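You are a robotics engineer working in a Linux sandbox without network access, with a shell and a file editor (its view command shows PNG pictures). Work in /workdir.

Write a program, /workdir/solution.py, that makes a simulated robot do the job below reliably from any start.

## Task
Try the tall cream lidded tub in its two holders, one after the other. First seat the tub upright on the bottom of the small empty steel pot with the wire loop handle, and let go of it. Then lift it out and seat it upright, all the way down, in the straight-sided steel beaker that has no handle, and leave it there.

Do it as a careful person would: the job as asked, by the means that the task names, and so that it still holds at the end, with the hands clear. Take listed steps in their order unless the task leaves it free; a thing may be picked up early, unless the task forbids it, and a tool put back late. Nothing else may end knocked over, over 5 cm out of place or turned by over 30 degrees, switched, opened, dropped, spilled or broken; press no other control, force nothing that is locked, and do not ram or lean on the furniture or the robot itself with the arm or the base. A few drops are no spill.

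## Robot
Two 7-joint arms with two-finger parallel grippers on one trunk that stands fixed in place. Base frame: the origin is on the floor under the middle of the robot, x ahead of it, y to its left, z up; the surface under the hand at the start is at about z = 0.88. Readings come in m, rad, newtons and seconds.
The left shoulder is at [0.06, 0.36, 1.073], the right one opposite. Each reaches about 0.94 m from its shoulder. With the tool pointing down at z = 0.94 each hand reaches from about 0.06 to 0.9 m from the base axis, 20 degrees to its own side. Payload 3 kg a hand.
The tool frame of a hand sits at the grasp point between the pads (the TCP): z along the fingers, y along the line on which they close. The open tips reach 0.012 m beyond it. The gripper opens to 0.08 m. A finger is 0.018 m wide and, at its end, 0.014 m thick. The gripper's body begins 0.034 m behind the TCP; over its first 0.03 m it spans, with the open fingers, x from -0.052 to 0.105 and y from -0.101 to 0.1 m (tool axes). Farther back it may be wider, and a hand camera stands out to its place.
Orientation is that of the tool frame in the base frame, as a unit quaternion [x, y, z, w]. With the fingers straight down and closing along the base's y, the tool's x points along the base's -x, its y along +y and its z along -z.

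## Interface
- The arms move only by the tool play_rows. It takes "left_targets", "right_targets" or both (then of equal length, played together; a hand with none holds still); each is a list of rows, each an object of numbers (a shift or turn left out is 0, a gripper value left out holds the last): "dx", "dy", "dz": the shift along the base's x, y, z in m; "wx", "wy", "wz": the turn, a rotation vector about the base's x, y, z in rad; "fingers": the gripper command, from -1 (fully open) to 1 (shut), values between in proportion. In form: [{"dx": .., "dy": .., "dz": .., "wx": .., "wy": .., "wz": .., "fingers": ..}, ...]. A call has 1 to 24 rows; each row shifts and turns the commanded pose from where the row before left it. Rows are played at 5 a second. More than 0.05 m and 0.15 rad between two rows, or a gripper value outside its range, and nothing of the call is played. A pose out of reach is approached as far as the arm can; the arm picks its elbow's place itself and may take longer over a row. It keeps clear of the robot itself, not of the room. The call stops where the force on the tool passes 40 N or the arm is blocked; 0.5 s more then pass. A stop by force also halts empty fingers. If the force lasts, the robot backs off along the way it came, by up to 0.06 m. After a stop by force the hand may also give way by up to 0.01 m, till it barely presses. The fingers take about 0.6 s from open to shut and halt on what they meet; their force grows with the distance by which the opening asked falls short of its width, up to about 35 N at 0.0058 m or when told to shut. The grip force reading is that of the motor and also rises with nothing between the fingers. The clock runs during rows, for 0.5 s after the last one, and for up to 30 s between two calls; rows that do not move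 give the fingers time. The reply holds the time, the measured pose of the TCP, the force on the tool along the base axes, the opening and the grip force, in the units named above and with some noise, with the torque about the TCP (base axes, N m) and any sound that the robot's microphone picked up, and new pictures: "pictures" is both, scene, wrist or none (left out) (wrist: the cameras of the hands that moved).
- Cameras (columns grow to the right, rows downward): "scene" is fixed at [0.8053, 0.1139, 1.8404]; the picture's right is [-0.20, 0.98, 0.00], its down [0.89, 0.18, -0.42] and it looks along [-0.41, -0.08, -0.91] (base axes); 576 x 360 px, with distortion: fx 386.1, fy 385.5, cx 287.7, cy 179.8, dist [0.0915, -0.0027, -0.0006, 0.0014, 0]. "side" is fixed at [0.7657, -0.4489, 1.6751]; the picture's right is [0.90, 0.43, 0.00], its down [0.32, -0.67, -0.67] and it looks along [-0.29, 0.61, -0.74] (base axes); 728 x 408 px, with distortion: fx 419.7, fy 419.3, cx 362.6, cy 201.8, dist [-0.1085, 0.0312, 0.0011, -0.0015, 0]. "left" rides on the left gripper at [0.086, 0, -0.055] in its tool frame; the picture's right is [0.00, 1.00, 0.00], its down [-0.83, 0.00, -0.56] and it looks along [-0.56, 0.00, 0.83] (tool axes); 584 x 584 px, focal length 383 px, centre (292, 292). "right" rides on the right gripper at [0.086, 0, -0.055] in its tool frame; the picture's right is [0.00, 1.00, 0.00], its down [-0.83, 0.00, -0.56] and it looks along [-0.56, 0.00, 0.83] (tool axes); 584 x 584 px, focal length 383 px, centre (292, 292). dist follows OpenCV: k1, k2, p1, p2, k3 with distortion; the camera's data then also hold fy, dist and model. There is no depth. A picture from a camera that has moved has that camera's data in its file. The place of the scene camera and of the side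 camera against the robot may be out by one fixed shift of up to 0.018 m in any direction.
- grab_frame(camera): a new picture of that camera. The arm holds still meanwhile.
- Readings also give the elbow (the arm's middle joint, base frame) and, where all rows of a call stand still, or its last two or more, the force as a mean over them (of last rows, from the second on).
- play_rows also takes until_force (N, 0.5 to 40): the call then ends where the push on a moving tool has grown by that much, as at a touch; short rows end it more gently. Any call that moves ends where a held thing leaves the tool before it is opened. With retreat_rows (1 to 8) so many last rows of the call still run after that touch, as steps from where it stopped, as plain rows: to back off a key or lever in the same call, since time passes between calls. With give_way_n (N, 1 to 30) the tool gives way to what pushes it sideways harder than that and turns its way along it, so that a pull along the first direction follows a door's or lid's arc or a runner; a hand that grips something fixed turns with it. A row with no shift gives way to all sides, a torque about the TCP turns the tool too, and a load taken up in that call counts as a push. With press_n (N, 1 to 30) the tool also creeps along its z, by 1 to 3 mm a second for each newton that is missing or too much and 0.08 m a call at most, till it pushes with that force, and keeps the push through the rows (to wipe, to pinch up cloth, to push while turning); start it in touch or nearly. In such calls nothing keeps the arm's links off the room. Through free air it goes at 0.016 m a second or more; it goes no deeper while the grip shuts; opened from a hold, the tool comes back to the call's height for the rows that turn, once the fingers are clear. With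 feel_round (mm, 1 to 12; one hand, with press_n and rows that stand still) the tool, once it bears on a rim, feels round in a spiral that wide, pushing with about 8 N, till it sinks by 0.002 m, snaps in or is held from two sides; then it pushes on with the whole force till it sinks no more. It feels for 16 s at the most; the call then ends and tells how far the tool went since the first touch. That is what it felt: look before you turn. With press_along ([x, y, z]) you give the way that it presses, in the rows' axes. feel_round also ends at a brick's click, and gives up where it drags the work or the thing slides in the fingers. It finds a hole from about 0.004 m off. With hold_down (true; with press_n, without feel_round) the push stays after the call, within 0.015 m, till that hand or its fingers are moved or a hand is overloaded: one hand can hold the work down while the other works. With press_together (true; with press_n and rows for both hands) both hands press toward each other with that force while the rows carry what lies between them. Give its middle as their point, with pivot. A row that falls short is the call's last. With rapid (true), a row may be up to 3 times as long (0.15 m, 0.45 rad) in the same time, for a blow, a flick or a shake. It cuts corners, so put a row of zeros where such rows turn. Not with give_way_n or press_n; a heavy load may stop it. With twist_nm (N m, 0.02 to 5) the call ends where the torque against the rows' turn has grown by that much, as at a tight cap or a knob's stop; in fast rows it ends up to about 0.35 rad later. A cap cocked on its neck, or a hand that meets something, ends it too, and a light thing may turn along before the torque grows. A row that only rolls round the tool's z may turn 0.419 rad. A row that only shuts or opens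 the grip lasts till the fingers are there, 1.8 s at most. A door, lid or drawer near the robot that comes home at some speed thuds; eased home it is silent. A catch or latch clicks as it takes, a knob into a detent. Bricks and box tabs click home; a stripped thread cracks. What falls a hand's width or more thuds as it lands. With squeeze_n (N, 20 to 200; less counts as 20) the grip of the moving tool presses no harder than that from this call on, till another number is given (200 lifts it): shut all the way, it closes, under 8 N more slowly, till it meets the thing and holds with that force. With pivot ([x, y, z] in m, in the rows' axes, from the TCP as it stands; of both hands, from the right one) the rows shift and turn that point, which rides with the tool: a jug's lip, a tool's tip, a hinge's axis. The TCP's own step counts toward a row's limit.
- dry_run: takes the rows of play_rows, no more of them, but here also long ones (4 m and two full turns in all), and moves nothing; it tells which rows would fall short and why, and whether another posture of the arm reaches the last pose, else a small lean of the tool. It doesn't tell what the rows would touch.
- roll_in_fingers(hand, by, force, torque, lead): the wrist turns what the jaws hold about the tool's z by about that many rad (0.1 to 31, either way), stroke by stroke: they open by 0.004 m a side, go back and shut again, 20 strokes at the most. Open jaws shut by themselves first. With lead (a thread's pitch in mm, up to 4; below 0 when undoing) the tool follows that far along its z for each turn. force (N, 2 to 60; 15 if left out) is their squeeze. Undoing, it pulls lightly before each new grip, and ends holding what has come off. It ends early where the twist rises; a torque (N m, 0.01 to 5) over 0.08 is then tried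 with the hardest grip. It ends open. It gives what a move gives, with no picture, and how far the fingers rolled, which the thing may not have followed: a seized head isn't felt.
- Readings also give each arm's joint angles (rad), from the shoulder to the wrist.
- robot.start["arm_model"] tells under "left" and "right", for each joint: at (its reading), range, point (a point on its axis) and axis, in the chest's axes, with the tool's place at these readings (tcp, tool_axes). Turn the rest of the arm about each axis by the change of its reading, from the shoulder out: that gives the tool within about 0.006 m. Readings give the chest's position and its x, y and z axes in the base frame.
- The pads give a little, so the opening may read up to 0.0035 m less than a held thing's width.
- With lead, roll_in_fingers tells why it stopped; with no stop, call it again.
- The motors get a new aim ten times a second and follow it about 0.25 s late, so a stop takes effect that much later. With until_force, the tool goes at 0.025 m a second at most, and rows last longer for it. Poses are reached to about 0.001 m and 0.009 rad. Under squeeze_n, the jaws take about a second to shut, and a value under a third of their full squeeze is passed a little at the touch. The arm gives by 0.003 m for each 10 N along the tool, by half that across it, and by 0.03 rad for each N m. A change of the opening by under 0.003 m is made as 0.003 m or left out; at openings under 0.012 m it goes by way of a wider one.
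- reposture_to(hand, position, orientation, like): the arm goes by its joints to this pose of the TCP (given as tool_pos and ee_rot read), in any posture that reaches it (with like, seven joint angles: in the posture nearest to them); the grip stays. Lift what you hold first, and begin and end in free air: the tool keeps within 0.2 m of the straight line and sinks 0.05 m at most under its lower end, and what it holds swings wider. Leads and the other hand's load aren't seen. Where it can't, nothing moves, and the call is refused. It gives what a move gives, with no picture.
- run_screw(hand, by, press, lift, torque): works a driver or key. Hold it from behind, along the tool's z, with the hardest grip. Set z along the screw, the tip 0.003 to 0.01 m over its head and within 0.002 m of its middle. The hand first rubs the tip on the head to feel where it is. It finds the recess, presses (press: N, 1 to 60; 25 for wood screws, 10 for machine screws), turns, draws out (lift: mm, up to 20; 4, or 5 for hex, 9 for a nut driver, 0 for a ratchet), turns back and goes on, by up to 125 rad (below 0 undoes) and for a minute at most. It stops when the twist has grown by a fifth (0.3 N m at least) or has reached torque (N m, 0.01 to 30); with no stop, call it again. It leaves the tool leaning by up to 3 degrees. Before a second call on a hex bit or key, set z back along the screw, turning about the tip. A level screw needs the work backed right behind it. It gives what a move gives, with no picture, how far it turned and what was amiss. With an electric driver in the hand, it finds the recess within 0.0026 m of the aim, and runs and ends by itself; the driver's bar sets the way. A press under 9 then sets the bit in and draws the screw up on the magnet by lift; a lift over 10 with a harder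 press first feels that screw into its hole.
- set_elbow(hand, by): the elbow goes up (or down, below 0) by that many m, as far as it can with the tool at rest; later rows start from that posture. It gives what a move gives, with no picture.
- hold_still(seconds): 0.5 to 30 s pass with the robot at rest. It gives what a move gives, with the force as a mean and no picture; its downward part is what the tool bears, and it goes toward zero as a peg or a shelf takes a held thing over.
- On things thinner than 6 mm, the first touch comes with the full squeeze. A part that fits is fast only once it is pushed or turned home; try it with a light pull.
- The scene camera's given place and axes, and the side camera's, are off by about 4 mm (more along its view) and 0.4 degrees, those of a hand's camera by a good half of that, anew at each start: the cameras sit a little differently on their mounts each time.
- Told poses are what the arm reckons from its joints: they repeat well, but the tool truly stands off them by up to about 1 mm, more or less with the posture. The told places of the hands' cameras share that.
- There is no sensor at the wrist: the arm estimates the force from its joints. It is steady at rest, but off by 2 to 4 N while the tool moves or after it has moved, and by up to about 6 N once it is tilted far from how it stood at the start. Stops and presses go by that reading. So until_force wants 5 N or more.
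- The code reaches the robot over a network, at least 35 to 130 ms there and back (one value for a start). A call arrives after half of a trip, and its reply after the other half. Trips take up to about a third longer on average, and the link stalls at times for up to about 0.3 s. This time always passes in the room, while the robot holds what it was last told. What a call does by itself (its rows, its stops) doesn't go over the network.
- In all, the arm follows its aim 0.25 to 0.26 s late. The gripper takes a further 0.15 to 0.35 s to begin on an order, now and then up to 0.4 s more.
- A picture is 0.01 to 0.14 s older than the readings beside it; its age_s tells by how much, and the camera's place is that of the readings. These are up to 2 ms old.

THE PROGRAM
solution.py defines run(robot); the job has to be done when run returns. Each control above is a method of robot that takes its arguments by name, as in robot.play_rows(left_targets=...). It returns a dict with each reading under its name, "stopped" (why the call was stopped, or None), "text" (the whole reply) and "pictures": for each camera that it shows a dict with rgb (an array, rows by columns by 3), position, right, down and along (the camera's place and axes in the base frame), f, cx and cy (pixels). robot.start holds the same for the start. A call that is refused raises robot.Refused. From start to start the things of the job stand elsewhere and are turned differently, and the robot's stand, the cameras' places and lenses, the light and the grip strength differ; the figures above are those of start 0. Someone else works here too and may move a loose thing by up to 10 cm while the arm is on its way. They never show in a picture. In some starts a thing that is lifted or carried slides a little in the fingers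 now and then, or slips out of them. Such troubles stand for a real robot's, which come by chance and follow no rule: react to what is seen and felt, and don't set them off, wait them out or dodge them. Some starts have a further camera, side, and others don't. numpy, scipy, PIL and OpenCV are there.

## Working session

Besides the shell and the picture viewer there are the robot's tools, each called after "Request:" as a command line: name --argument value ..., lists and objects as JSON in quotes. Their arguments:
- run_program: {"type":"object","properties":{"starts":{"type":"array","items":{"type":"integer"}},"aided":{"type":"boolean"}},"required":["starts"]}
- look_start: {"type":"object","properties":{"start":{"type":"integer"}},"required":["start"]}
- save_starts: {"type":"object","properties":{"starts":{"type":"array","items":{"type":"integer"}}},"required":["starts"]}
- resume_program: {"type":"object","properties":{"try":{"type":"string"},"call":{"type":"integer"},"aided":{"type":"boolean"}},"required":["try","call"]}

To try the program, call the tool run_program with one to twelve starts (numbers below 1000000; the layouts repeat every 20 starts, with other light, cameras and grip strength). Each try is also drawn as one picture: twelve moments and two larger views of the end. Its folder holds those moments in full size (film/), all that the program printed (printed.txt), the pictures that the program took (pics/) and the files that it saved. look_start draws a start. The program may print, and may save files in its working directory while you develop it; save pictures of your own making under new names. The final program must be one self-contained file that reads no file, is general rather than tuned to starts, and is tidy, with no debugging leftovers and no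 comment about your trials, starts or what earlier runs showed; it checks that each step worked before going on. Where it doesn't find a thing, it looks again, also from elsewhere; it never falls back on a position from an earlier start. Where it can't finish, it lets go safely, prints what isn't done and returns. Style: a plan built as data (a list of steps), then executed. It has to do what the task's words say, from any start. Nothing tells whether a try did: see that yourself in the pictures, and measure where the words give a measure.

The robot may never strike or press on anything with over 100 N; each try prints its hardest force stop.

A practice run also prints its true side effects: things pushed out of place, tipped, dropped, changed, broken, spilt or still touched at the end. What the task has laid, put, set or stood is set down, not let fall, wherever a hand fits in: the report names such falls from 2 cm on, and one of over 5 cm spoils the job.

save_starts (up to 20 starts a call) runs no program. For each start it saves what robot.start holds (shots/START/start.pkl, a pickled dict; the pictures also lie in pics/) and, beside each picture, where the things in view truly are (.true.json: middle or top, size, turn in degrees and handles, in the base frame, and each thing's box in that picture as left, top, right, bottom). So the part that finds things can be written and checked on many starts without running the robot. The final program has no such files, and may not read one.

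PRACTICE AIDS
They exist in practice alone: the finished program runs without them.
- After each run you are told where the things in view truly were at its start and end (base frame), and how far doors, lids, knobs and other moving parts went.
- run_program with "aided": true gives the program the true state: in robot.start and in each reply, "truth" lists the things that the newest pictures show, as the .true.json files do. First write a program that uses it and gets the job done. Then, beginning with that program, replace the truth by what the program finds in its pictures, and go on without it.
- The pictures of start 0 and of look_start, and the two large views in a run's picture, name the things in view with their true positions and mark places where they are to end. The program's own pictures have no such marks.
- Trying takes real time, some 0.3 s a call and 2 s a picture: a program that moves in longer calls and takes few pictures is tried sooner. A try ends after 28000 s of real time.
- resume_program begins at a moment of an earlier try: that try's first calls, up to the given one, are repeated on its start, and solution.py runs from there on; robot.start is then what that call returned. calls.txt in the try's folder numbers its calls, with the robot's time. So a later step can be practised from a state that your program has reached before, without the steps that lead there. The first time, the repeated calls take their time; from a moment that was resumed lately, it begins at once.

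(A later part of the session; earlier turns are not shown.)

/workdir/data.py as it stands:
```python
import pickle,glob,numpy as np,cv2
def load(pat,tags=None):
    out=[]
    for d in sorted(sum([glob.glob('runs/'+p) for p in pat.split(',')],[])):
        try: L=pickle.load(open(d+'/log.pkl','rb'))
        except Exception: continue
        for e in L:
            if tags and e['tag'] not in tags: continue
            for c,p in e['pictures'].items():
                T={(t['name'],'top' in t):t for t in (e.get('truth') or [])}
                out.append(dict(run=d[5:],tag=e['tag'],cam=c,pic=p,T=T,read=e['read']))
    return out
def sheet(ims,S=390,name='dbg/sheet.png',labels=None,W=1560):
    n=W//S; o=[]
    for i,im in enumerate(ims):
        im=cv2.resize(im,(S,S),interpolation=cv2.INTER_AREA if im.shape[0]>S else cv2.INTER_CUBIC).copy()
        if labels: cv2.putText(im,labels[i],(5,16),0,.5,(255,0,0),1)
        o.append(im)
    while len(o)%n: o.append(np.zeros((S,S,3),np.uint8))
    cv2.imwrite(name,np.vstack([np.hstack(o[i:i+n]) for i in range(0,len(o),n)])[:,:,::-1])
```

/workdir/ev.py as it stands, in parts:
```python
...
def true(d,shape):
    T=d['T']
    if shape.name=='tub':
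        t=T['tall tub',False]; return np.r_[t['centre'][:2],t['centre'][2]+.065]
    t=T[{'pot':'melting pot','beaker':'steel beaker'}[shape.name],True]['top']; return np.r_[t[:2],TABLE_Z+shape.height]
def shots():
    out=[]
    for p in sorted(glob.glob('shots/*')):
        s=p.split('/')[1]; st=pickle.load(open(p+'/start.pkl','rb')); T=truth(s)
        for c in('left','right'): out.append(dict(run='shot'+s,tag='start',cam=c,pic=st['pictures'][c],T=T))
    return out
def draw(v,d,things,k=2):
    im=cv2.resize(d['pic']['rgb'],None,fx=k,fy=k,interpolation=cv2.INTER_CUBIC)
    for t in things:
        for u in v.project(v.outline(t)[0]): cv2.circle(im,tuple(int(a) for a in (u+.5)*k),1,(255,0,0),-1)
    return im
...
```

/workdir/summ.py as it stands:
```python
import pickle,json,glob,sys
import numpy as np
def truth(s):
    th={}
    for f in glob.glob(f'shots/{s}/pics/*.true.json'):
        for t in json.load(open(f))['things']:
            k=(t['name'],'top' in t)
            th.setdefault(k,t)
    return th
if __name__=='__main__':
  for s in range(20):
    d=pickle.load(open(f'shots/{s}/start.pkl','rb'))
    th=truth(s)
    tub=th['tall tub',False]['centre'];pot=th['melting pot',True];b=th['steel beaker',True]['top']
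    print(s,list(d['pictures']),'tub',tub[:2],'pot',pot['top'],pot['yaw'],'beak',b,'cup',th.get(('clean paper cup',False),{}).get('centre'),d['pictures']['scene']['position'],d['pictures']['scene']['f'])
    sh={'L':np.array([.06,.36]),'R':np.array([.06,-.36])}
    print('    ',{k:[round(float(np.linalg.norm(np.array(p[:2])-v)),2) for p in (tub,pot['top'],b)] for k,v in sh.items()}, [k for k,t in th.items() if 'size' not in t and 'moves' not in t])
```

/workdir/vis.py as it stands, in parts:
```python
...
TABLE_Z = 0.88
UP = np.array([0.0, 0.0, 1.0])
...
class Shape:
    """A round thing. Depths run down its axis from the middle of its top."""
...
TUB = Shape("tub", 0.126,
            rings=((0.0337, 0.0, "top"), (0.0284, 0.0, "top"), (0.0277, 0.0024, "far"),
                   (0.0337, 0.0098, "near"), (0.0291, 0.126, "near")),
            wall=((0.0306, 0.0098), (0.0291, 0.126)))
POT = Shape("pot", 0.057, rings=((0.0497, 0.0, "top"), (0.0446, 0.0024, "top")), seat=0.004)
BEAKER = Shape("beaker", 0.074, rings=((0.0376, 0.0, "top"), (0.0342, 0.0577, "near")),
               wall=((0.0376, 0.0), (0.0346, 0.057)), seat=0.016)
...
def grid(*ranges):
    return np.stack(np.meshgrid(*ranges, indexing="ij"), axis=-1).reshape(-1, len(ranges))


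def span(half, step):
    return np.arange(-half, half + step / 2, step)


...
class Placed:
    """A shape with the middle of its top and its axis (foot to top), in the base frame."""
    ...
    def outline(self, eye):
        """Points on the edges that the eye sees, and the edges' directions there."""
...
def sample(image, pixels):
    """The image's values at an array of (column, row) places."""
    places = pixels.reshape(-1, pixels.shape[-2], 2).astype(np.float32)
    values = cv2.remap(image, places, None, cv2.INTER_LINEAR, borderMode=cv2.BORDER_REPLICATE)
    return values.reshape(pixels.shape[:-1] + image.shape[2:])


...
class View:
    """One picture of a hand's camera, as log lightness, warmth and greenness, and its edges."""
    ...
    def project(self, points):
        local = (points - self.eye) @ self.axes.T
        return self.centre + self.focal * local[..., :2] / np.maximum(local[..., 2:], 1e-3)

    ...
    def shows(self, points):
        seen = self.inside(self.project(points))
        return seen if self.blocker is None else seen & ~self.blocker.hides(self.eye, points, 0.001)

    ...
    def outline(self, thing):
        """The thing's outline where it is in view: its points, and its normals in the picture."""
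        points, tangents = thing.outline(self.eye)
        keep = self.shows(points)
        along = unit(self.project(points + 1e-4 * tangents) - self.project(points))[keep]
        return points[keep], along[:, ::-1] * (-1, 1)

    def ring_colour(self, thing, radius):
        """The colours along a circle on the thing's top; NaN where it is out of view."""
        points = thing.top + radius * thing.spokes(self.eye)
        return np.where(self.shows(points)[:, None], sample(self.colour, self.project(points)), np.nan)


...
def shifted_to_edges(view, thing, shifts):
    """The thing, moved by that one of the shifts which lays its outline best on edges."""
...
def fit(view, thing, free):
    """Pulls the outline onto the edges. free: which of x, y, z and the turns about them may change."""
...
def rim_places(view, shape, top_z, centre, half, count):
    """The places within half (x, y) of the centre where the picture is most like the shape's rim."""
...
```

View /workdir/dbg/sheet.png

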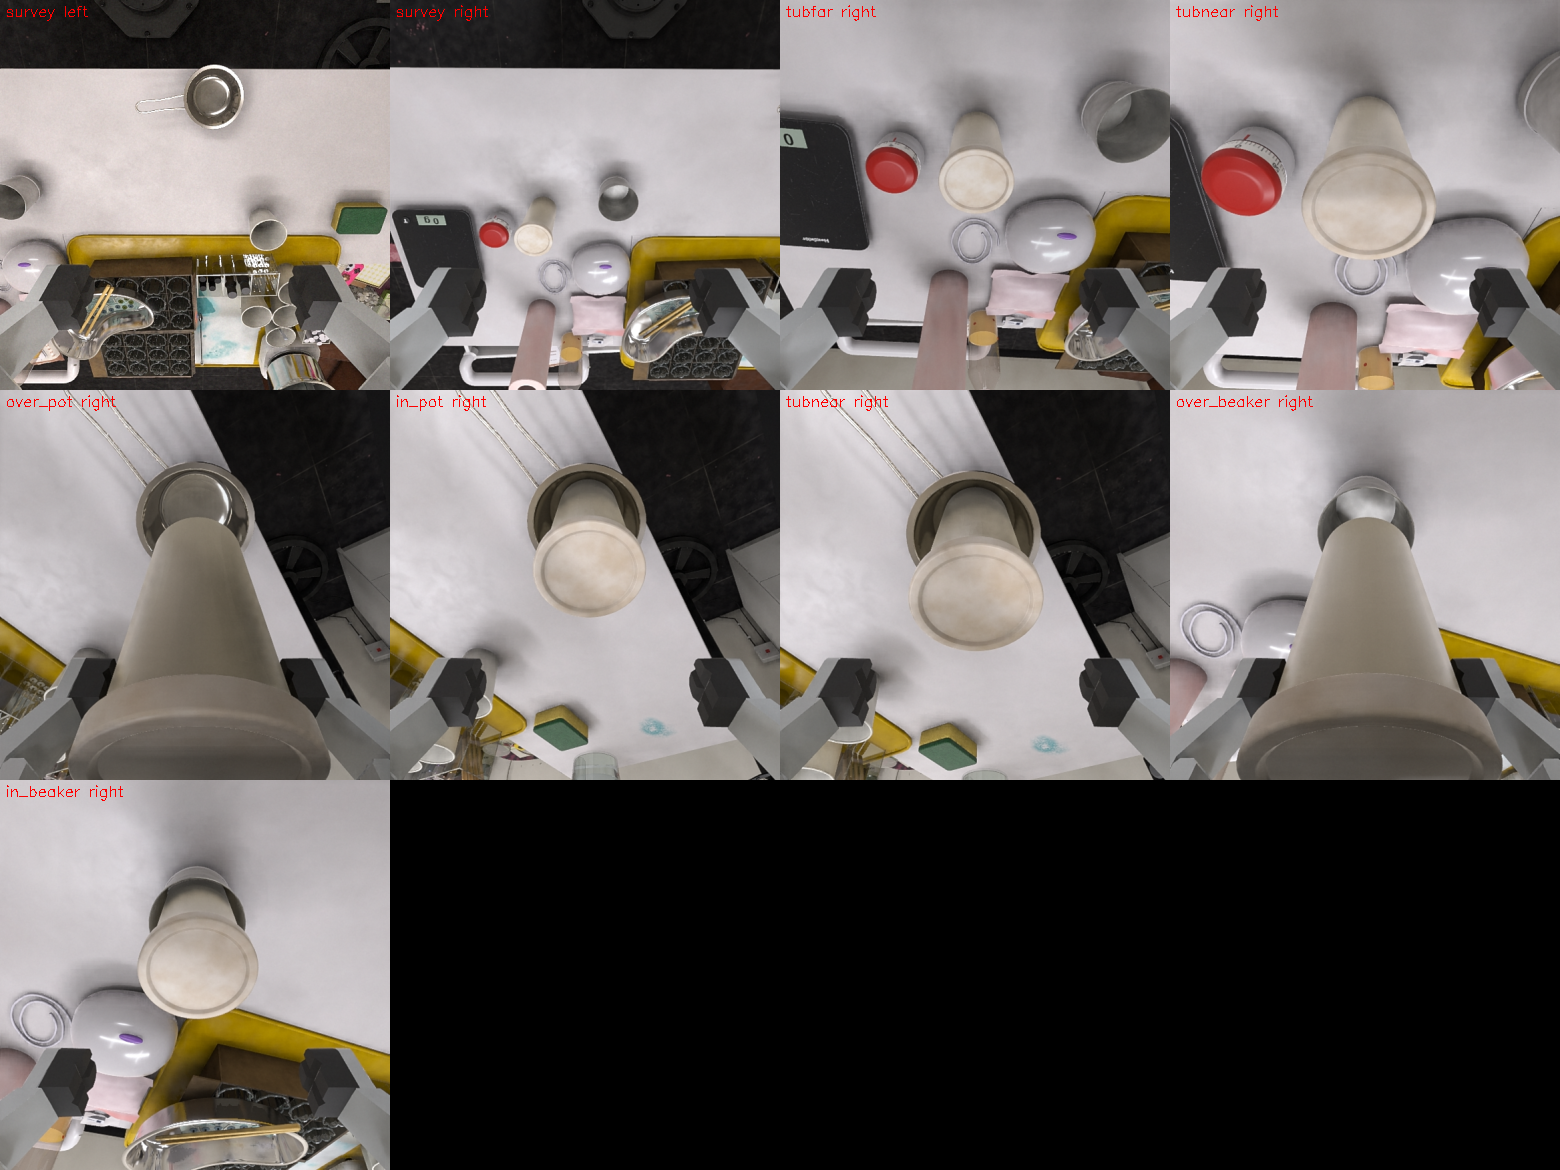

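```bash
cd /workdir; cat > t1.py <<'E'
from ev import *
D=[d for d in load('006_start0',['survey','tubfar','tubnear'])]+[d for d in shots() if (d['run'],d['cam']) in(('shot30','right'),('shot7','right'),('shot5','left'))]
ims=[];L=[]
for d in D:
    v=View(d['pic']); s=TUB if d['run']!='shot5' else POT; tr=true(d,s)
    ps=rim_places(v,s,tr[2],tr[:2],(.02,.02),3)
    ts=[fit(v,Placed(s,p,UP),(0,1,2) if s is TUB else (0,1)) for p in ps]
    print(d['run'],d['tag'],d['cam'],v.grain,[((t.top-tr).round(4),round(t.support,2)) for t in ts])
    im=draw(v,d,ts[:1]); u=(v.project(tr)*2).astype(int); 
    im=cv2.getRectSubPix(im,(390,390),(float(u[0]),float(u[1]-40))); ims.append(im); L.append(d['run']+d['tag']+d['cam'])
sheet(ims,labels=L)
E
python t1.py
```

```text
006_start0 survey left [0.003 0.001 0.001] [(array([ 0.0089, -0.0063, -0.0138]), np.float64(0.4)), (array([ 0.0029, -0.0022, -0.0041]), np.float64(0.43)), (array([ 0.0041, -0.0185,  0.0023]), np.float64(0.17))]
006_start0 survey right [0.00388254 0.00124437 0.00102165] [(array([ 0.0085,  0.0036, -0.014 ]), np.float64(0.38)), (array([ 0.0085,  0.0036, -0.0141]), np.float64(0.38))]
006_start0 tubfar left [0.003 0.001 0.001] [(array([ 0.0011, -0.0004, -0.0007]), np.float64(0.79)), (array([ 0.0079, -0.0004, -0.0006]), np.float64(0.35))]
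006_start0 tubnear left [0.003 0.001 0.001] [(array([ 0.0011, -0.0012,  0.0005]), np.float64(0.85))]
006_start0 tubnear left [0.003 0.001 0.001] [(array([ 0.0018, -0.0014,  0.0007]), np.float64(0.9))]
shot30 start right [0.003 0.001 0.001] [(array([ 0.0049,  0.0004, -0.0018]), np.float64(0.74)), (array([-0.003 ,  0.001 , -0.0004]), np.float64(0.32))]
shot5 start left [0.003 0.001 0.001] [(array([-0.0038, -0.0005,  0.    ]), np.float64(0.96)), (array([0.0113, 0.0009, 0.    ]), np.float64(0.31)), (array([-0.0055,  0.0163,  0.    ]), np.float64(0.32))]
shot7 start right [0.0034343  0.00120574 0.001     ] [(array([-0.0006,  0.0009,  0.0041]), np.float64(0.92)), (array([-0.0007,  0.0009, -0.0059]), np.float64(0.52))]
```

View /workdir/dbg/sheet.png

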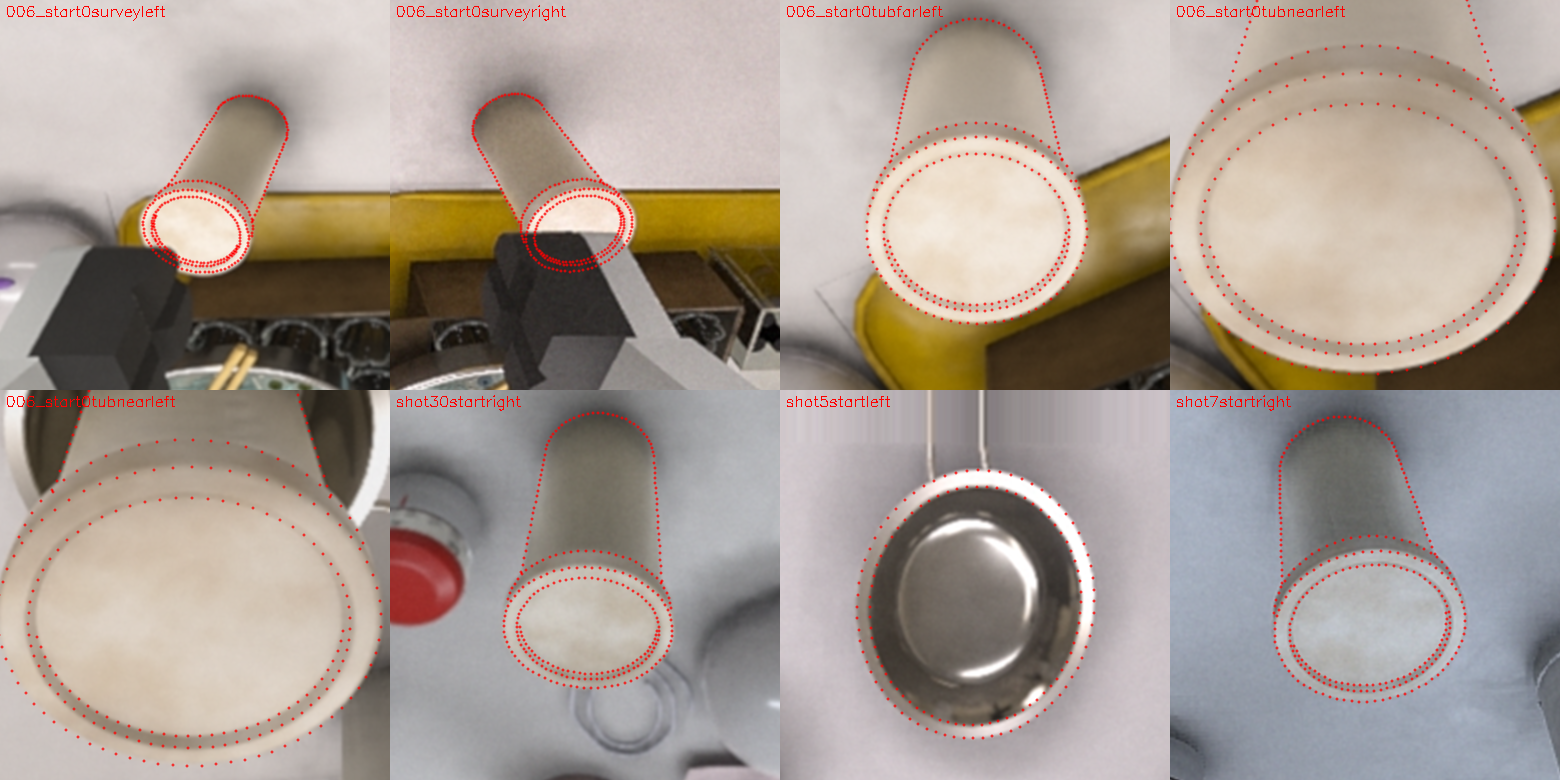

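```bash
cd /workdir; cat > t2.py <<'E'
from ev import *
D=load('006*,007*',['survey','tubfar','tubnear','in_pot','in_beaker'])+shots()
print([ (t['size'],t['foot_top_z']) for k,t in D[0]['T'].items() if 'cup' in k[0] and 'size' in t])
C0=Shape('cup',.071,((.0378,0,'top'),(.0345,0,'top')))
B0=Shape('b',.074,((.0376,0,'top'),))
G=[];ims=[]
for d in D:
    c=d['T'].get(('clean paper cup',False))
    if not c: continue
    v=View(d['pic']); p=np.r_[c['centre'][:2],.951]; u=v.project(p)
    if not(60<u[0]<524 and 60<u[1]<370): continue
    ts=[fit(v,Placed(C0,q,UP),(0,1)) for q in rim_places(v,C0,.951,p,(.015,.015),2)]
    if not ts: continue
    t=max(ts,key=lambda t:t.support); G.append((v,t,d))
print(len(G),np.percentile([t.support for v,t,d in G],[0,10,50,90]))
for r0 in(.033,.034,.035,.036):
    print(r0,[round(np.mean([fit(v,Placed(Shape('c',.071,C0.rings+((r1,.071,'near'),),((r0,.003),(r1,.071))),t.top,UP),(0,1)).support for v,t,d in G[::2]]),3) for r1 in(.024,.025,.026,.027,.028,.029,.030)])
G.sort(key=lambda g:np.linalg.norm(g[0].eye-g[1].top))
for v,t,d in G[::max(1,len(G)//8)][:8]:
    u=v.project(t.top-[0,0,.03])*2
    ims.append(cv2.getRectSubPix(draw(v,d,[]),(390,390),(float(u[0]),float(u[1]))))
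sheet(ims)
E
python t2.py
```

```text
[([0.072, 0.07, 0.071], [0.88, 0.951])]
45 [0.32512902 0.42881546 0.47809511 0.53449354]
0.033 [np.float64(0.446), np.float64(0.432), np.float64(0.447), np.float64(0.476), np.float64(0.482), np.float64(0.475), np.float64(0.452)]
0.034 [np.float64(0.448), np.float64(0.441), np.float64(0.458), np.float64(0.483), np.float64(0.487), np.float64(0.476), np.float64(0.45)]
0.035 [np.float64(0.453), np.float64(0.442), np.float64(0.466), np.float64(0.493), np.float64(0.487), np.float64(0.481), np.float64(0.452)]
0.036 [np.float64(0.455), np.float64(0.446), np.float64(0.468), np.float64(0.491), np.float64(0.491), np.float64(0.484), np.float64(0.458)]
```

View /workdir/dbg/sheet.png

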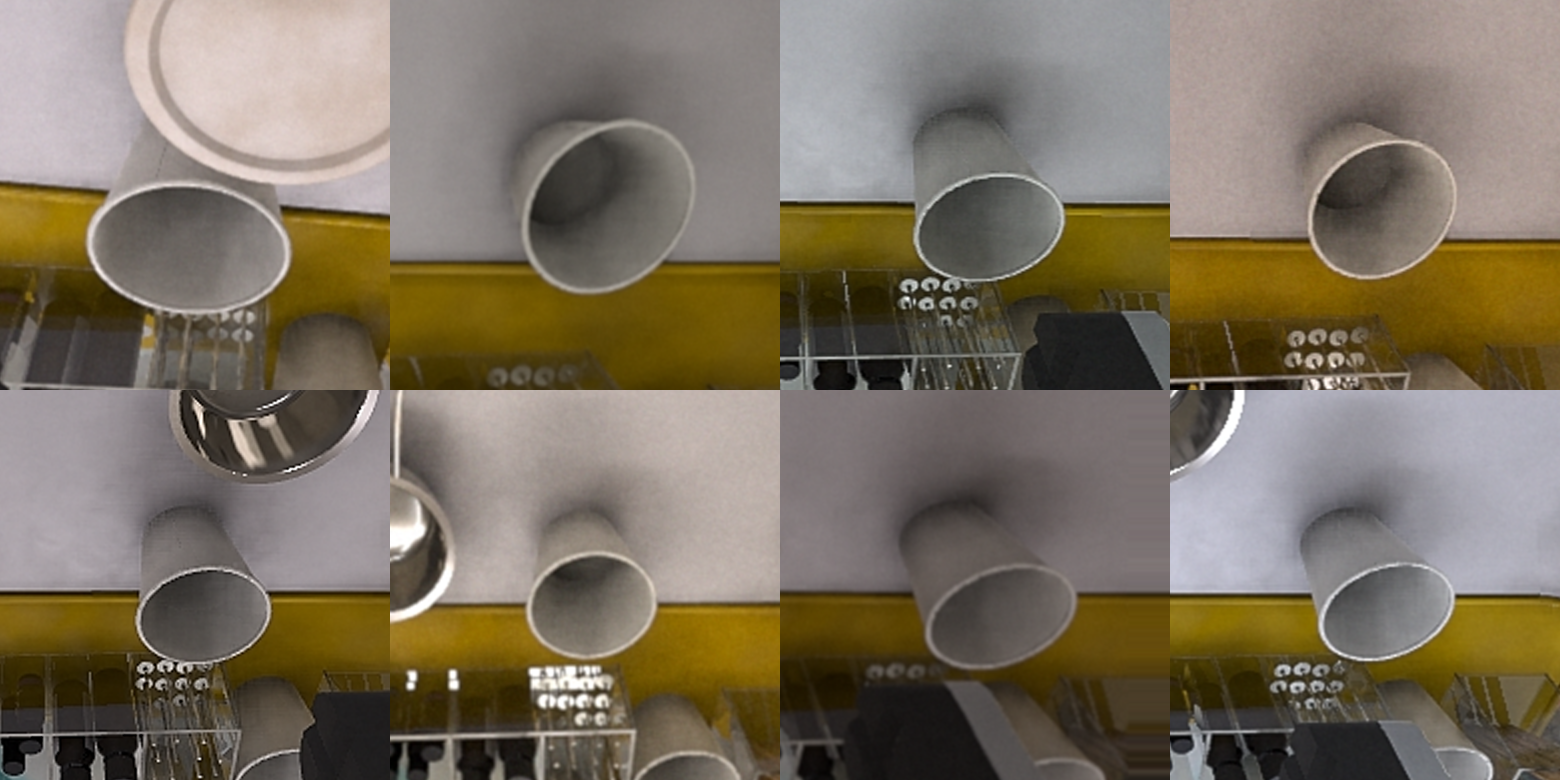

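```bash
cd /workdir; cat > fnd.py <<'E'
from vis import *

def table_colour(view):
    points = grid(np.arange(0.44, 0.68, 0.01), span(0.5, 0.01), [TABLE_Z])
    seen = view.shows(points)
    colours = sample(view.colour, view.project(points))[seen] if seen.sum() > 50 else view.colour.reshape(-1, 3)
    return np.median(colours, axis=0)


def appearance(view, thing):
    radius = thing.shape.radius
    face = np.vstack([view.ring_colour(thing, part * radius) for part in (0.65, 0.75, 0.85)])
    light, warmth, _ = np.nanmedian(face, axis=0) - table_colour(view)
    across = np.array([view.ring_colour(thing, radius + off)[:, 0] for off in np.arange(-0.006, 0.0031, 0.001)])
    rim = np.nanmedian(across[1:-1].max(0) - np.maximum(across[0], across[-1]))
    return light, warmth, rim, np.mean(np.isfinite(across[6]))


def find_held(view, expected, pivot, hinge):
    """The tub between the fingers. It may have slid from its expected place, or swung about the hinge."""
    ahead = np.cross(hinge, expected.axis)
    seeds = []
    for swing in span(0.36, 0.04):
        turn = Rot.from_rotvec(swing * hinge)
        thing = Placed(TUB, pivot + turn.apply(expected.top - pivot), turn.apply(expected.axis))
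        shifts = grid(span(0.008, 0.002), span(0.004, 0.001), np.arange(-0.016, 0.009, 0.002))
        seeds.append(shifted_to_edges(view, thing, shifts @ np.array([ahead, hinge, thing.axis])))
    seeds.sort(key=lambda seed: -seed.support)
    return max((fit(view, seed, range(6)) for seed in seeds[:4]), key=lambda thing: thing.support)
E
cat > ev4.py <<'E'
from ev import *
from fnd import *
R=[]
for d in load('006*,007*',['survey','tubfar','tubnear','over_pot','in_pot','over_beaker','in_beaker'])+shots():
    v=View(d['pic']); tag=d['tag']
    if tag.startswith('over'):
        p=np.array(d['read'][d['cam']+'_tool_pos']); Q=Rot.from_quat(d['read'][d['cam']+'_ee_rot']); t0=time.time()
        h=find_held(v,Placed(TUB,p+[0,0,.024],UP),p,Q.apply([0,1,0])); v.blocker=h
        print(d['run'],tag,round(h.support,2),((h.top-true(d,TUB))*1e3).round(1),round(np.degrees(h.tilt),1),d['T']['tall tub',False]['tilt'],round(time.time()-t0,2))
    for s in (TUB,POT,BEAKER):
        try: tr=true(d,s)
        except KeyError: continue
        if s is TUB and tag.startswith('over'): continue
        cup=d['T'].get(('clean paper cup',False),{}).get('centre',[9,9,9]); best={}
        for z in ([.002,.016] if s is TUB else [0]):
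          for p in rim_places(v,s,TABLE_Z+s.height+z,(.58,0),(.28,.6),6):
            t=fit(v,Placed(s,p,UP),(0,1,2) if s is TUB else (0,1))
            lab='true' if np.linalg.norm((t.top-tr)[:2])<.02 else 'cup' if np.linalg.norm((t.top-cup)[:2])<.02 else 'other%d'%len(best)
            if lab not in best or best[lab].support<t.support: best[lab]=t
        for lab,t in best.items():
            R.append((s.name,lab[:5],d['run'],d['tag'],d['cam'],t.top,t.support,*appearance(v,t),*(t.top-tr)*1e3))
        vis=np.mean(np.isfinite(v.ring_colour(Placed(s,tr,UP),s.radius)[:,0]))
        if 'true' not in best and vis>.5 and not tag.startswith('in_') and tag!='tubnear': print('miss',s.name,d['run'],d['tag'],d['cam'],round(vis,2),v.project(tr).round())
        if s is TUB and tag.startswith('in_') : v.blocker=best.get('true')
pickle.dump(R,open('dbg/R.pkl','wb'))
E
time python ev4.py
```

```text
miss tub 006_start0 survey right 1.0 [481. 400.]
006_start0 over_pot 0.78 [ 2.5 -1.6 -0.7] 0.5 0 0.5
006_start0 over_beaker 0.79 [ 1.5 -1.9 -0.8] 0.2 0 0.45
006_start1 over_pot 0.77 [ 0.9  2.4 -1.5] 0.2 0 0.39
006_start1 over_beaker 0.81 [4.  2.9 6.3] 2.5 0 0.4
006_start3 over_pot 0.77 [ 1.   2.4 -1.2] 0.1 0 0.37
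006_start3 over_beaker 0.8 [ 1.   2.7 -0.6] 0.2 0 0.38
006_start4 over_pot 0.77 [ 2.3  4.6 -1.2] 0.3 0 0.41
006_start4 over_beaker 0.83 [6.5 4.5 5.6] 2.2 0 0.45
006_start5 over_pot 0.75 [ 2.3  2.1 -4.5] 0.4 0 0.35
006_start5 over_beaker 0.79 [ 2.9  0.7 -4.5] 0.5 0 0.44
006_start7 over_pot 0.73 [ 2.   1.6 -3.2] 0.3 0 0.39
006_start7 over_beaker 0.82 [ 1.1  0.8 -3.8] 0.2 0 0.44
007_start10 over_pot 0.8 [-3.7 -2.6  2.3] 0.1 0 0.4
007_start10 over_beaker 0.79 [-4.9 -0.5  1.9] 0.4 0 0.4
007_start11 over_pot 0.74 [ 3.5  0.1 -2.6] 0.2 0 0.46
007_start11 over_beaker 0.78 [ 3.8  2.  -2.7] 0.5 0 0.48
007_start12 over_pot 0.76 [ 1.  -1.1 -1.4] 0.1 0 0.44
007_start12 over_beaker 0.74 [ 0.7 -1.  -2.1] 0.3 0 0.46
miss pot 007_start13 survey right 0.51 [579. 344.]
007_start13 over_pot 0.6 [-2.5 -1.3  0.1] 4.2 5 0.4
007_start13 over_beaker 0.8 [ 0.8 -2.3  1.6] 0.2 0 0.35
007_start14 over_pot 0.77 [ 1.3 -3.6  1.6] 0.7 0 0.49
007_start14 over_beaker 0.78 [-0.5 -3.6  1.5] 0.5 0 0.44
007_start15 over_pot 0.78 [0.9 3.  1.1] 0.5 0 0.47
007_start15 over_beaker 0.68 [ 3.   1.3 -1.2] 0.2 0 0.6
007_start16 over_pot 0.73 [ 3.7 -2.1 -5.2] 0.4 0 0.44
007_start16 over_beaker 0.73 [ 3.4 -2.8 -5.5] 0.6 0 0.48
007_start17 over_pot 0.76 [3.5 1.6 6.4] 2.4 0 0.42
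007_start17 over_beaker 0.8 [ 1.1  1.5 -1.6] 0.5 0 0.42
007_start19 over_pot 0.77 [ 1.6  1.4 -3.3] 0.7 1 0.44
007_start19 over_beaker 0.74 [ 3.3  0.7 -3.7] 0.5 0 0.49
007_start6 over_pot 0.78 [ 0.5 -3.2  1. ] 0.4 0 0.36
007_start6 over_beaker 0.79 [-0.1 -3.5  1.2] 0.5 0 0.35
007_start8 over_pot 0.75 [ 1.5  0.7 -3.4] 0.2 0 0.42
007_start8 over_beaker 0.76 [ 1.7  0.3 -3.4] 0.4 0 0.47
007_start9 over_pot 0.79 [-0.4  0.5  0.6] 0.2 0 0.43
007_start9 over_beaker 0.83 [2.2 2.9 7.3] 3.2 0 0.5
miss pot 007_start9 over_beaker right 0.56 [425. 411.]
real	5m52.856s
user	6m40.335s
sys	0m9.339s
```

```bash
cd /workdir; cat > t3.py <<'E'
from ev import *
from fnd import *
ims=[];L=[]
for d in load('006*,007*',['over_pot','over_beaker']):
    if (d['run'],d['tag']) not in(('006_start1','over_beaker'),('007_start17','over_pot'),('007_start9','over_beaker'),('007_start13','over_pot')): continue
    v=View(d['pic']); p=np.array(d['read'][d['cam']+'_tool_pos']); Q=Rot.from_quat(d['read'][d['cam']+'_ee_rot'])
    h=find_held(v,Placed(TUB,p+[0,0,.024],UP),p,Q.apply([0,1,0]))
    g=fit(v,shifted_to_edges(v,Placed(TUB,true(d,TUB),UP),grid(*[span(.004,.001)]*3)),range(6))
    print(d['run'],true(d,TUB)-p,d['T']['tall tub',False],h.support,g.support,g.top-true(d,TUB),g.tilt)
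    ims.append(draw(v,d,[h])); L.append(d['run'])
sheet(ims,S=780,labels=L)
E
python t3.py
```

```text
006_start1 [0.0008 0.0008 0.0253] {'name': 'tall tub', 'centre': [0.458, -0.092, 1.05], 'size': [0.062, 0.062, 0.122], 'yaw': 59.0, 'tilt': 0, 'foot_top_z': [0.989, 1.111]} 0.8117094049537584 0.7828621358141652 [ 0.00169935  0.0014387  -0.00083345] 0.0020677546038716946
007_start13 [ 0.0033 -0.0006  0.0148] {'name': 'tall tub', 'centre': [0.682, 0.184, 1.04], 'size': [0.062, 0.062, 0.122], 'yaw': 83.0, 'tilt': 5, 'foot_top_z': [0.976, 1.104]} 0.6014716871269421 0.4840220358927288 [ 0.00546172 -0.00340311  0.0023322 ] 0.002585020116667109
007_start17 [-0.0006  0.      0.0246] {'name': 'tall tub', 'centre': [0.418, -0.038, 1.05], 'size': [0.062, 0.062, 0.122], 'yaw': 27.0, 'tilt': 0, 'foot_top_z': [0.989, 1.112]} 0.7628979168944041 0.7644545060351244 [ 1.75042911e-03 -7.95666992e-05 -9.57541112e-04] 0.0007268966034447291
007_start9 [0.     0.0005 0.0247] {'name': 'tall tub', 'centre': [0.466, 0.02, 1.05], 'size': [0.062, 0.062, 0.122], 'yaw': 70.0, 'tilt': 0, 'foot_top_z': [0.989, 1.111]} 0.8290669449072869 0.7673558534054287 [-3.90830440e-06  8.17842583e-04  2.98925178e-04] 0.011354484910257477
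```

View /workdir/dbg/sheet.png

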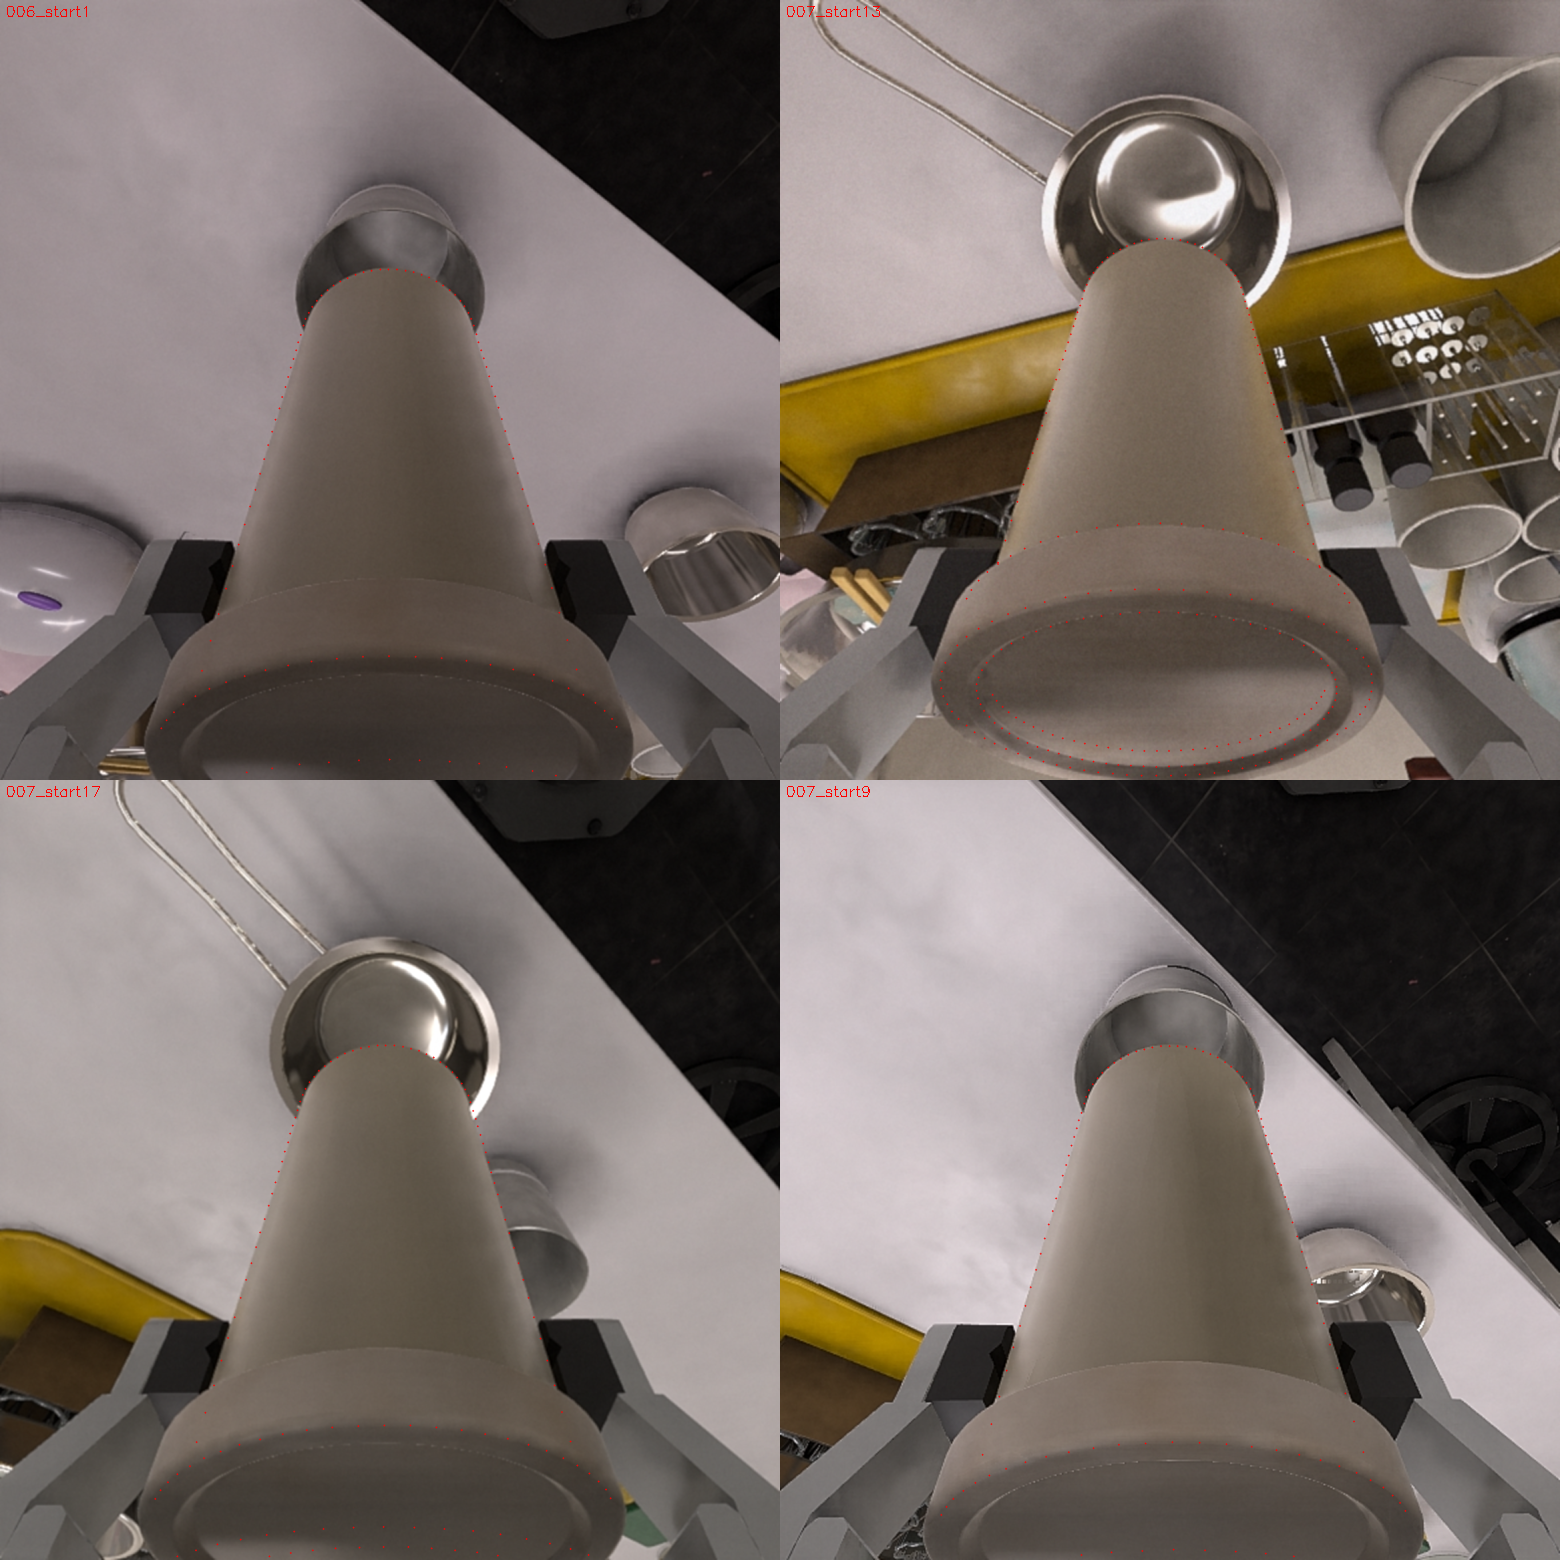

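```bash
cd /workdir; python - <<'E'
s=open('fnd.py').read()
i=s.index('def find_held')
s=s[:i]+'''def find_held(view, expected, pivot, hinge):
    """The tub between the fingers. It may have slid down from its expected place, or swung about the hinge."""
    shifts = grid(span(0.005, 0.001), span(0.002, 0.001)) @ np.array([np.cross(hinge, expected.axis), hinge])
    fits = []
    for slide in np.arange(-0.002, 0.015, 0.002):
        top = expected.top - slide * expected.axis - pivot
        swung = [Placed(TUB, pivot + turn.apply(top), turn.apply(expected.axis))
                 for turn in Rot.from_rotvec(span(0.3, 0.03)[:, None] * hinge)]
        seed = max((shifted_to_edges(view, thing, shifts) for thing in swung), key=lambda thing: thing.support)
        fits.append(fit(view, seed, range(6)))
    return fits
'''
open('fnd.py','w').write(s)
E
cat > t4.py <<'E'
from ev import *
from fnd import *
np.set_printoptions(suppress=True,linewidth=200)
C={};G=[]
for d in load('006*,007*',['tubnear','over_pot','over_beaker']):
    p=np.array(d['read'][d['cam']+'_tool_pos']); Q=Rot.from_quat(d['read'][d['cam']+'_ee_rot']); tr=true(d,TUB)
    if d['tag']=='tubnear':
        v=View(d['pic']); t=max((fit(v,Placed(TUB,q,UP),(0,1,2)) for q in rim_places(v,TUB,tr[2],tr,(.02,.02),3)),key=lambda t:t.support)
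        C.setdefault(d['run'],[]).append(Q.inv().apply(tr-t.top))
    else: G.append((d,p,Q,tr))
G=[(dict(run=d['run'],tag=d['tag'],pic=d['pic'],tilt=d['T']['tall tub',False]['tilt']),p,Q,tr,Q.apply(np.mean(C[d['run']],0))) for d,p,Q,tr in G]
pickle.dump(G,open('dbg/held.pkl','wb'))
E
cat > t5.py <<'E'
from data import *
from fnd import *
import time
np.set_printoptions(suppress=True,linewidth=200)
for d,p,Q,tr,c in pickle.load(open('dbg/held.pkl','rb')):
    v=View(d['pic'],c); t0=time.time()
    F=find_held(v,Placed(TUB,p+[0,0,.024],UP),p,Q.apply([0,1,0]))
    sc=np.array([t.support*len(v.outline(t)[0]) for t in F]); h=F[np.argmax(sc)]
    other=[s for s,t in zip(sc,F) if np.linalg.norm(t.top-h.top)>.002]
    e=Rot.from_euler('z',-np.arctan2(*Q.apply([-1,0,0])[1::-1])).apply(h.top-tr)
    print(d['run'][4:],d['tag'][5:8],'%.2f %d/%d'%(h.support,sc.max(),max(other+[0])),(e*1e3).round(1),round(np.degrees(h.tilt),1),d['tilt'],'rel %.3f'%(tr[2]-p[2]),round(time.time()-t0,1))
E
python t4.py; python t5.py
```

```text
start0 pot 0.79 141/119 [ 0.9 -0.4 -1.3] 0.5 0 rel 0.026 0.6
start0 bea 0.79 146/125 [ 0.6  0.8 -1.3] 0.1 0 rel 0.025 0.7
start1 pot 0.77 139/121 [ 0.8 -0.3 -0.5] 0.2 0 rel 0.025 0.5
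start1 bea 0.78 138/135 [ 0.7 -0.9  0.1] 0.1 0 rel 0.025 0.5
start3 pot 0.77 162/142 [1.4 0.5 1.1] 0.1 0 rel 0.022 0.5
start3 bea 0.69 171/168 [ 4.7  1.5 -0.9] 1.2 0 rel 0.022 0.6
start4 pot 0.79 144/126 [-0.5 -0.4  0.7] 0.3 0 rel 0.024 0.5
start4 bea 0.83 141/115 [-0.4 -0.3  0.3] 0.4 0 rel 0.026 0.7
start5 pot 0.77 157/133 [ 5.4 -1.8 -3.2] 0.4 0 rel 0.023 0.7
start5 bea 0.79 158/146 [ 5.2 -2.6 -3.3] 0.5 0 rel 0.025 0.6
start7 pot 0.73 207/163 [ 5.4  1.8 -2. ] 0.2 0 rel 0.019 0.5
start7 bea 0.82 219/183 [ 4.5  0.9 -3.2] 0.2 0 rel 0.023 0.5
start10 pot 0.79 132/130 [0.4 1.  0.5] 0.1 0 rel 0.024 0.5
start10 bea 0.80 134/111 [-0.2  0.6  0. ] 0.4 0 rel 0.025 0.5
start11 pot 0.74 144/126 [ 0.5 -0.8 -0.1] 0.2 0 rel 0.026 0.6
start11 bea 0.78 150/128 [ 0.4  0.5 -0.2] 0.5 0 rel 0.026 0.6
start12 pot 0.71 157/154 [ 3.3 -0.7 -2.4] 1.2 0 rel 0.024 0.6
start12 bea 0.74 206/189 [ 0.8  0.2 -0.3] 0.3 0 rel 0.015 0.5
start13 pot 0.71 181/172 [-5.9 -0.2  0.6] 5.1 5 rel 0.015 0.5
start13 bea 0.79 130/127 [ 0.9  0.1 -0.1] 0.2 0 rel 0.026 0.4
start14 pot 0.78 131/125 [ 0.2 -1.1 -0.3] 0.7 0 rel 0.026 0.4
start14 bea 0.72 164/155 [ 3.6 -0.4 -2.1] 1.5 0 rel 0.022 0.4
start15 pot 0.77 207/177 [-0.   0.2  0.3] 0.5 0 rel 0.015 0.5
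start15 bea 0.76 203/191 [-0.5  0.1  0.6] 0.7 0 rel 0.014 0.5
start16 pot 0.72 156/138 [ 4.2  1.9 -3.3] 0.4 0 rel 0.025 0.5
start16 bea 0.73 203/162 [ 4.2  2.1 -3.6] 0.6 0 rel 0.014 0.5
start17 pot 0.76 139/120 [0.3 0.2 0.4] 0.0 0 rel 0.025 0.5
start17 bea 0.80 141/113 [ 1.   1.6 -0.3] 0.5 0 rel 0.025 0.5
start19 pot 0.79 197/192 [-0.5 -1.4  0.1] 0.8 1 rel 0.024 0.5
start19 bea 0.75 157/156 [ 0.9 -0.3 -0.2] 0.5 0 rel 0.024 0.5
start6 pot 0.78 129/123 [ 0.2  0.8 -0.2] 0.4 0 rel 0.025 0.5
start6 bea 0.48 134/131 [ 5.9 -0.  -9.1] 10.3 0 rel 0.026 0.5
start8 pot 0.75 149/142 [ 0.3 -0.9  0. ] 0.2 0 rel 0.025 0.5
start8 bea 0.76 143/127 [ 0.3 -1.   0. ] 0.4 0 rel 0.026 0.6
start9 pot 0.79 134/124 [0.4 0.6 0.2] 0.2 0 rel 0.024 0.5
start9 bea 0.50 136/133 [ 5.2  0.5 -7.9] 10.3 0 rel 0.025 0.5
```

```bash
cd /workdir; cat > t6.py <<'E'
from ev import *
from fnd import *
np.set_printoptions(suppress=True,linewidth=200)
for d in load('006_start5,006_start7,007_start16,007_start13',['tubfar','tubnear','in_pot','in_beaker']):
    Q=Rot.from_quat(d['read'][d['cam']+'_ee_rot']); tr=true(d,TUB)
    v=View(d['pic']); ts=sorted((fit(v,Placed(TUB,q,UP),(0,1,2)) for q in rim_places(v,TUB,tr[2],tr,(.02,.02),3)),key=lambda t:-t.support)
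    print(d['run'],d['tag'],d['cam'],[((Q.inv().apply(tr-t.top)*1e3).round(1).tolist(),round(float(t.support),2)) for t in ts])
ims=[]
for d,p,Q,tr,c in pickle.load(open('dbg/held.pkl','rb')):
    if (d['run'],d['tag']) not in(('007_start9','over_beaker'),('007_start15','over_pot')): continue
    v=View(d['pic'],c); h=fit(v,Placed(TUB,tr,UP),range(6))
    e=np.clip(np.linalg.norm(v.edges,axis=2)*200,0,255).astype(np.uint8)
    im=draw(v,dict(pic=dict(rgb=np.dstack([e]*3))),[],3)
    for u in v.project(v.outline(h)[0]): cv2.circle(im,tuple(int(a) for a in (u+.5)*3),3,(255,0,0),-1)
    ims.append(im[1100:,100:1660])
cv2.imwrite('dbg/sheet.png',np.vstack(ims)[:,:,::-1])
E
python t6.py
```

```text
006_start5 tubfar right [([1.5, 0.0, -5.6], 0.95)]
006_start5 tubnear right [([1.5, 0.3, -4.8], 0.89)]
006_start5 in_pot right [([1.3, -0.2, -4.6], 0.86), ([-27.5, -0.5, 0.1], 0.3)]
006_start5 tubnear right [([-6.3, -3.1, 2.3], 0.42)]
006_start5 in_beaker right [([1.8, 0.3, -3.9], 0.79), ([-18.7, -4.1, -4.5], 0.19)]
006_start7 tubfar left [([-0.6, -2.3, -3.8], 0.79)]
006_start7 tubnear left [([-8.1, 0.8, 3.2], 0.38)]
006_start7 in_pot left [([-0.1, -1.7, -3.0], 0.78)]
006_start7 tubnear left [([-0.3, -1.6, -3.4], 0.78)]
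006_start7 in_beaker left [([-0.4, -2.4, -2.6], 0.83), ([-24.5, -1.9, 3.9], 0.25)]
007_start13 tubfar left [([0.9, 1.1, 2.0], 0.92)]
007_start13 tubnear left [([1.1, 0.8, 1.9], 0.82)]
007_start13 in_pot left [([1.5, 1.4, 2.3], 0.81)]
007_start13 tubnear left [([1.4, 1.4, 1.6], 0.8)]
007_start13 in_beaker left [([1.3, 1.3, 2.8], 0.83), ([-16.3, 1.5, -2.1], 0.25)]
007_start16 tubfar left [([4.2, 0.9, -6.0], 0.87)]
007_start16 tubnear left [([-4.4, 3.6, 1.4], 0.41)]
007_start16 in_pot left [([4.3, 1.2, -5.3], 0.79)]
007_start16 tubnear left [([4.7, 0.9, -5.3], 0.83), ([17.5, 0.4, 2.2], 0.23)]
007_start16 in_beaker left [([3.7, 0.4, -4.4], 0.79), ([-21.1, -7.1, 3.3], 0.24)]
```

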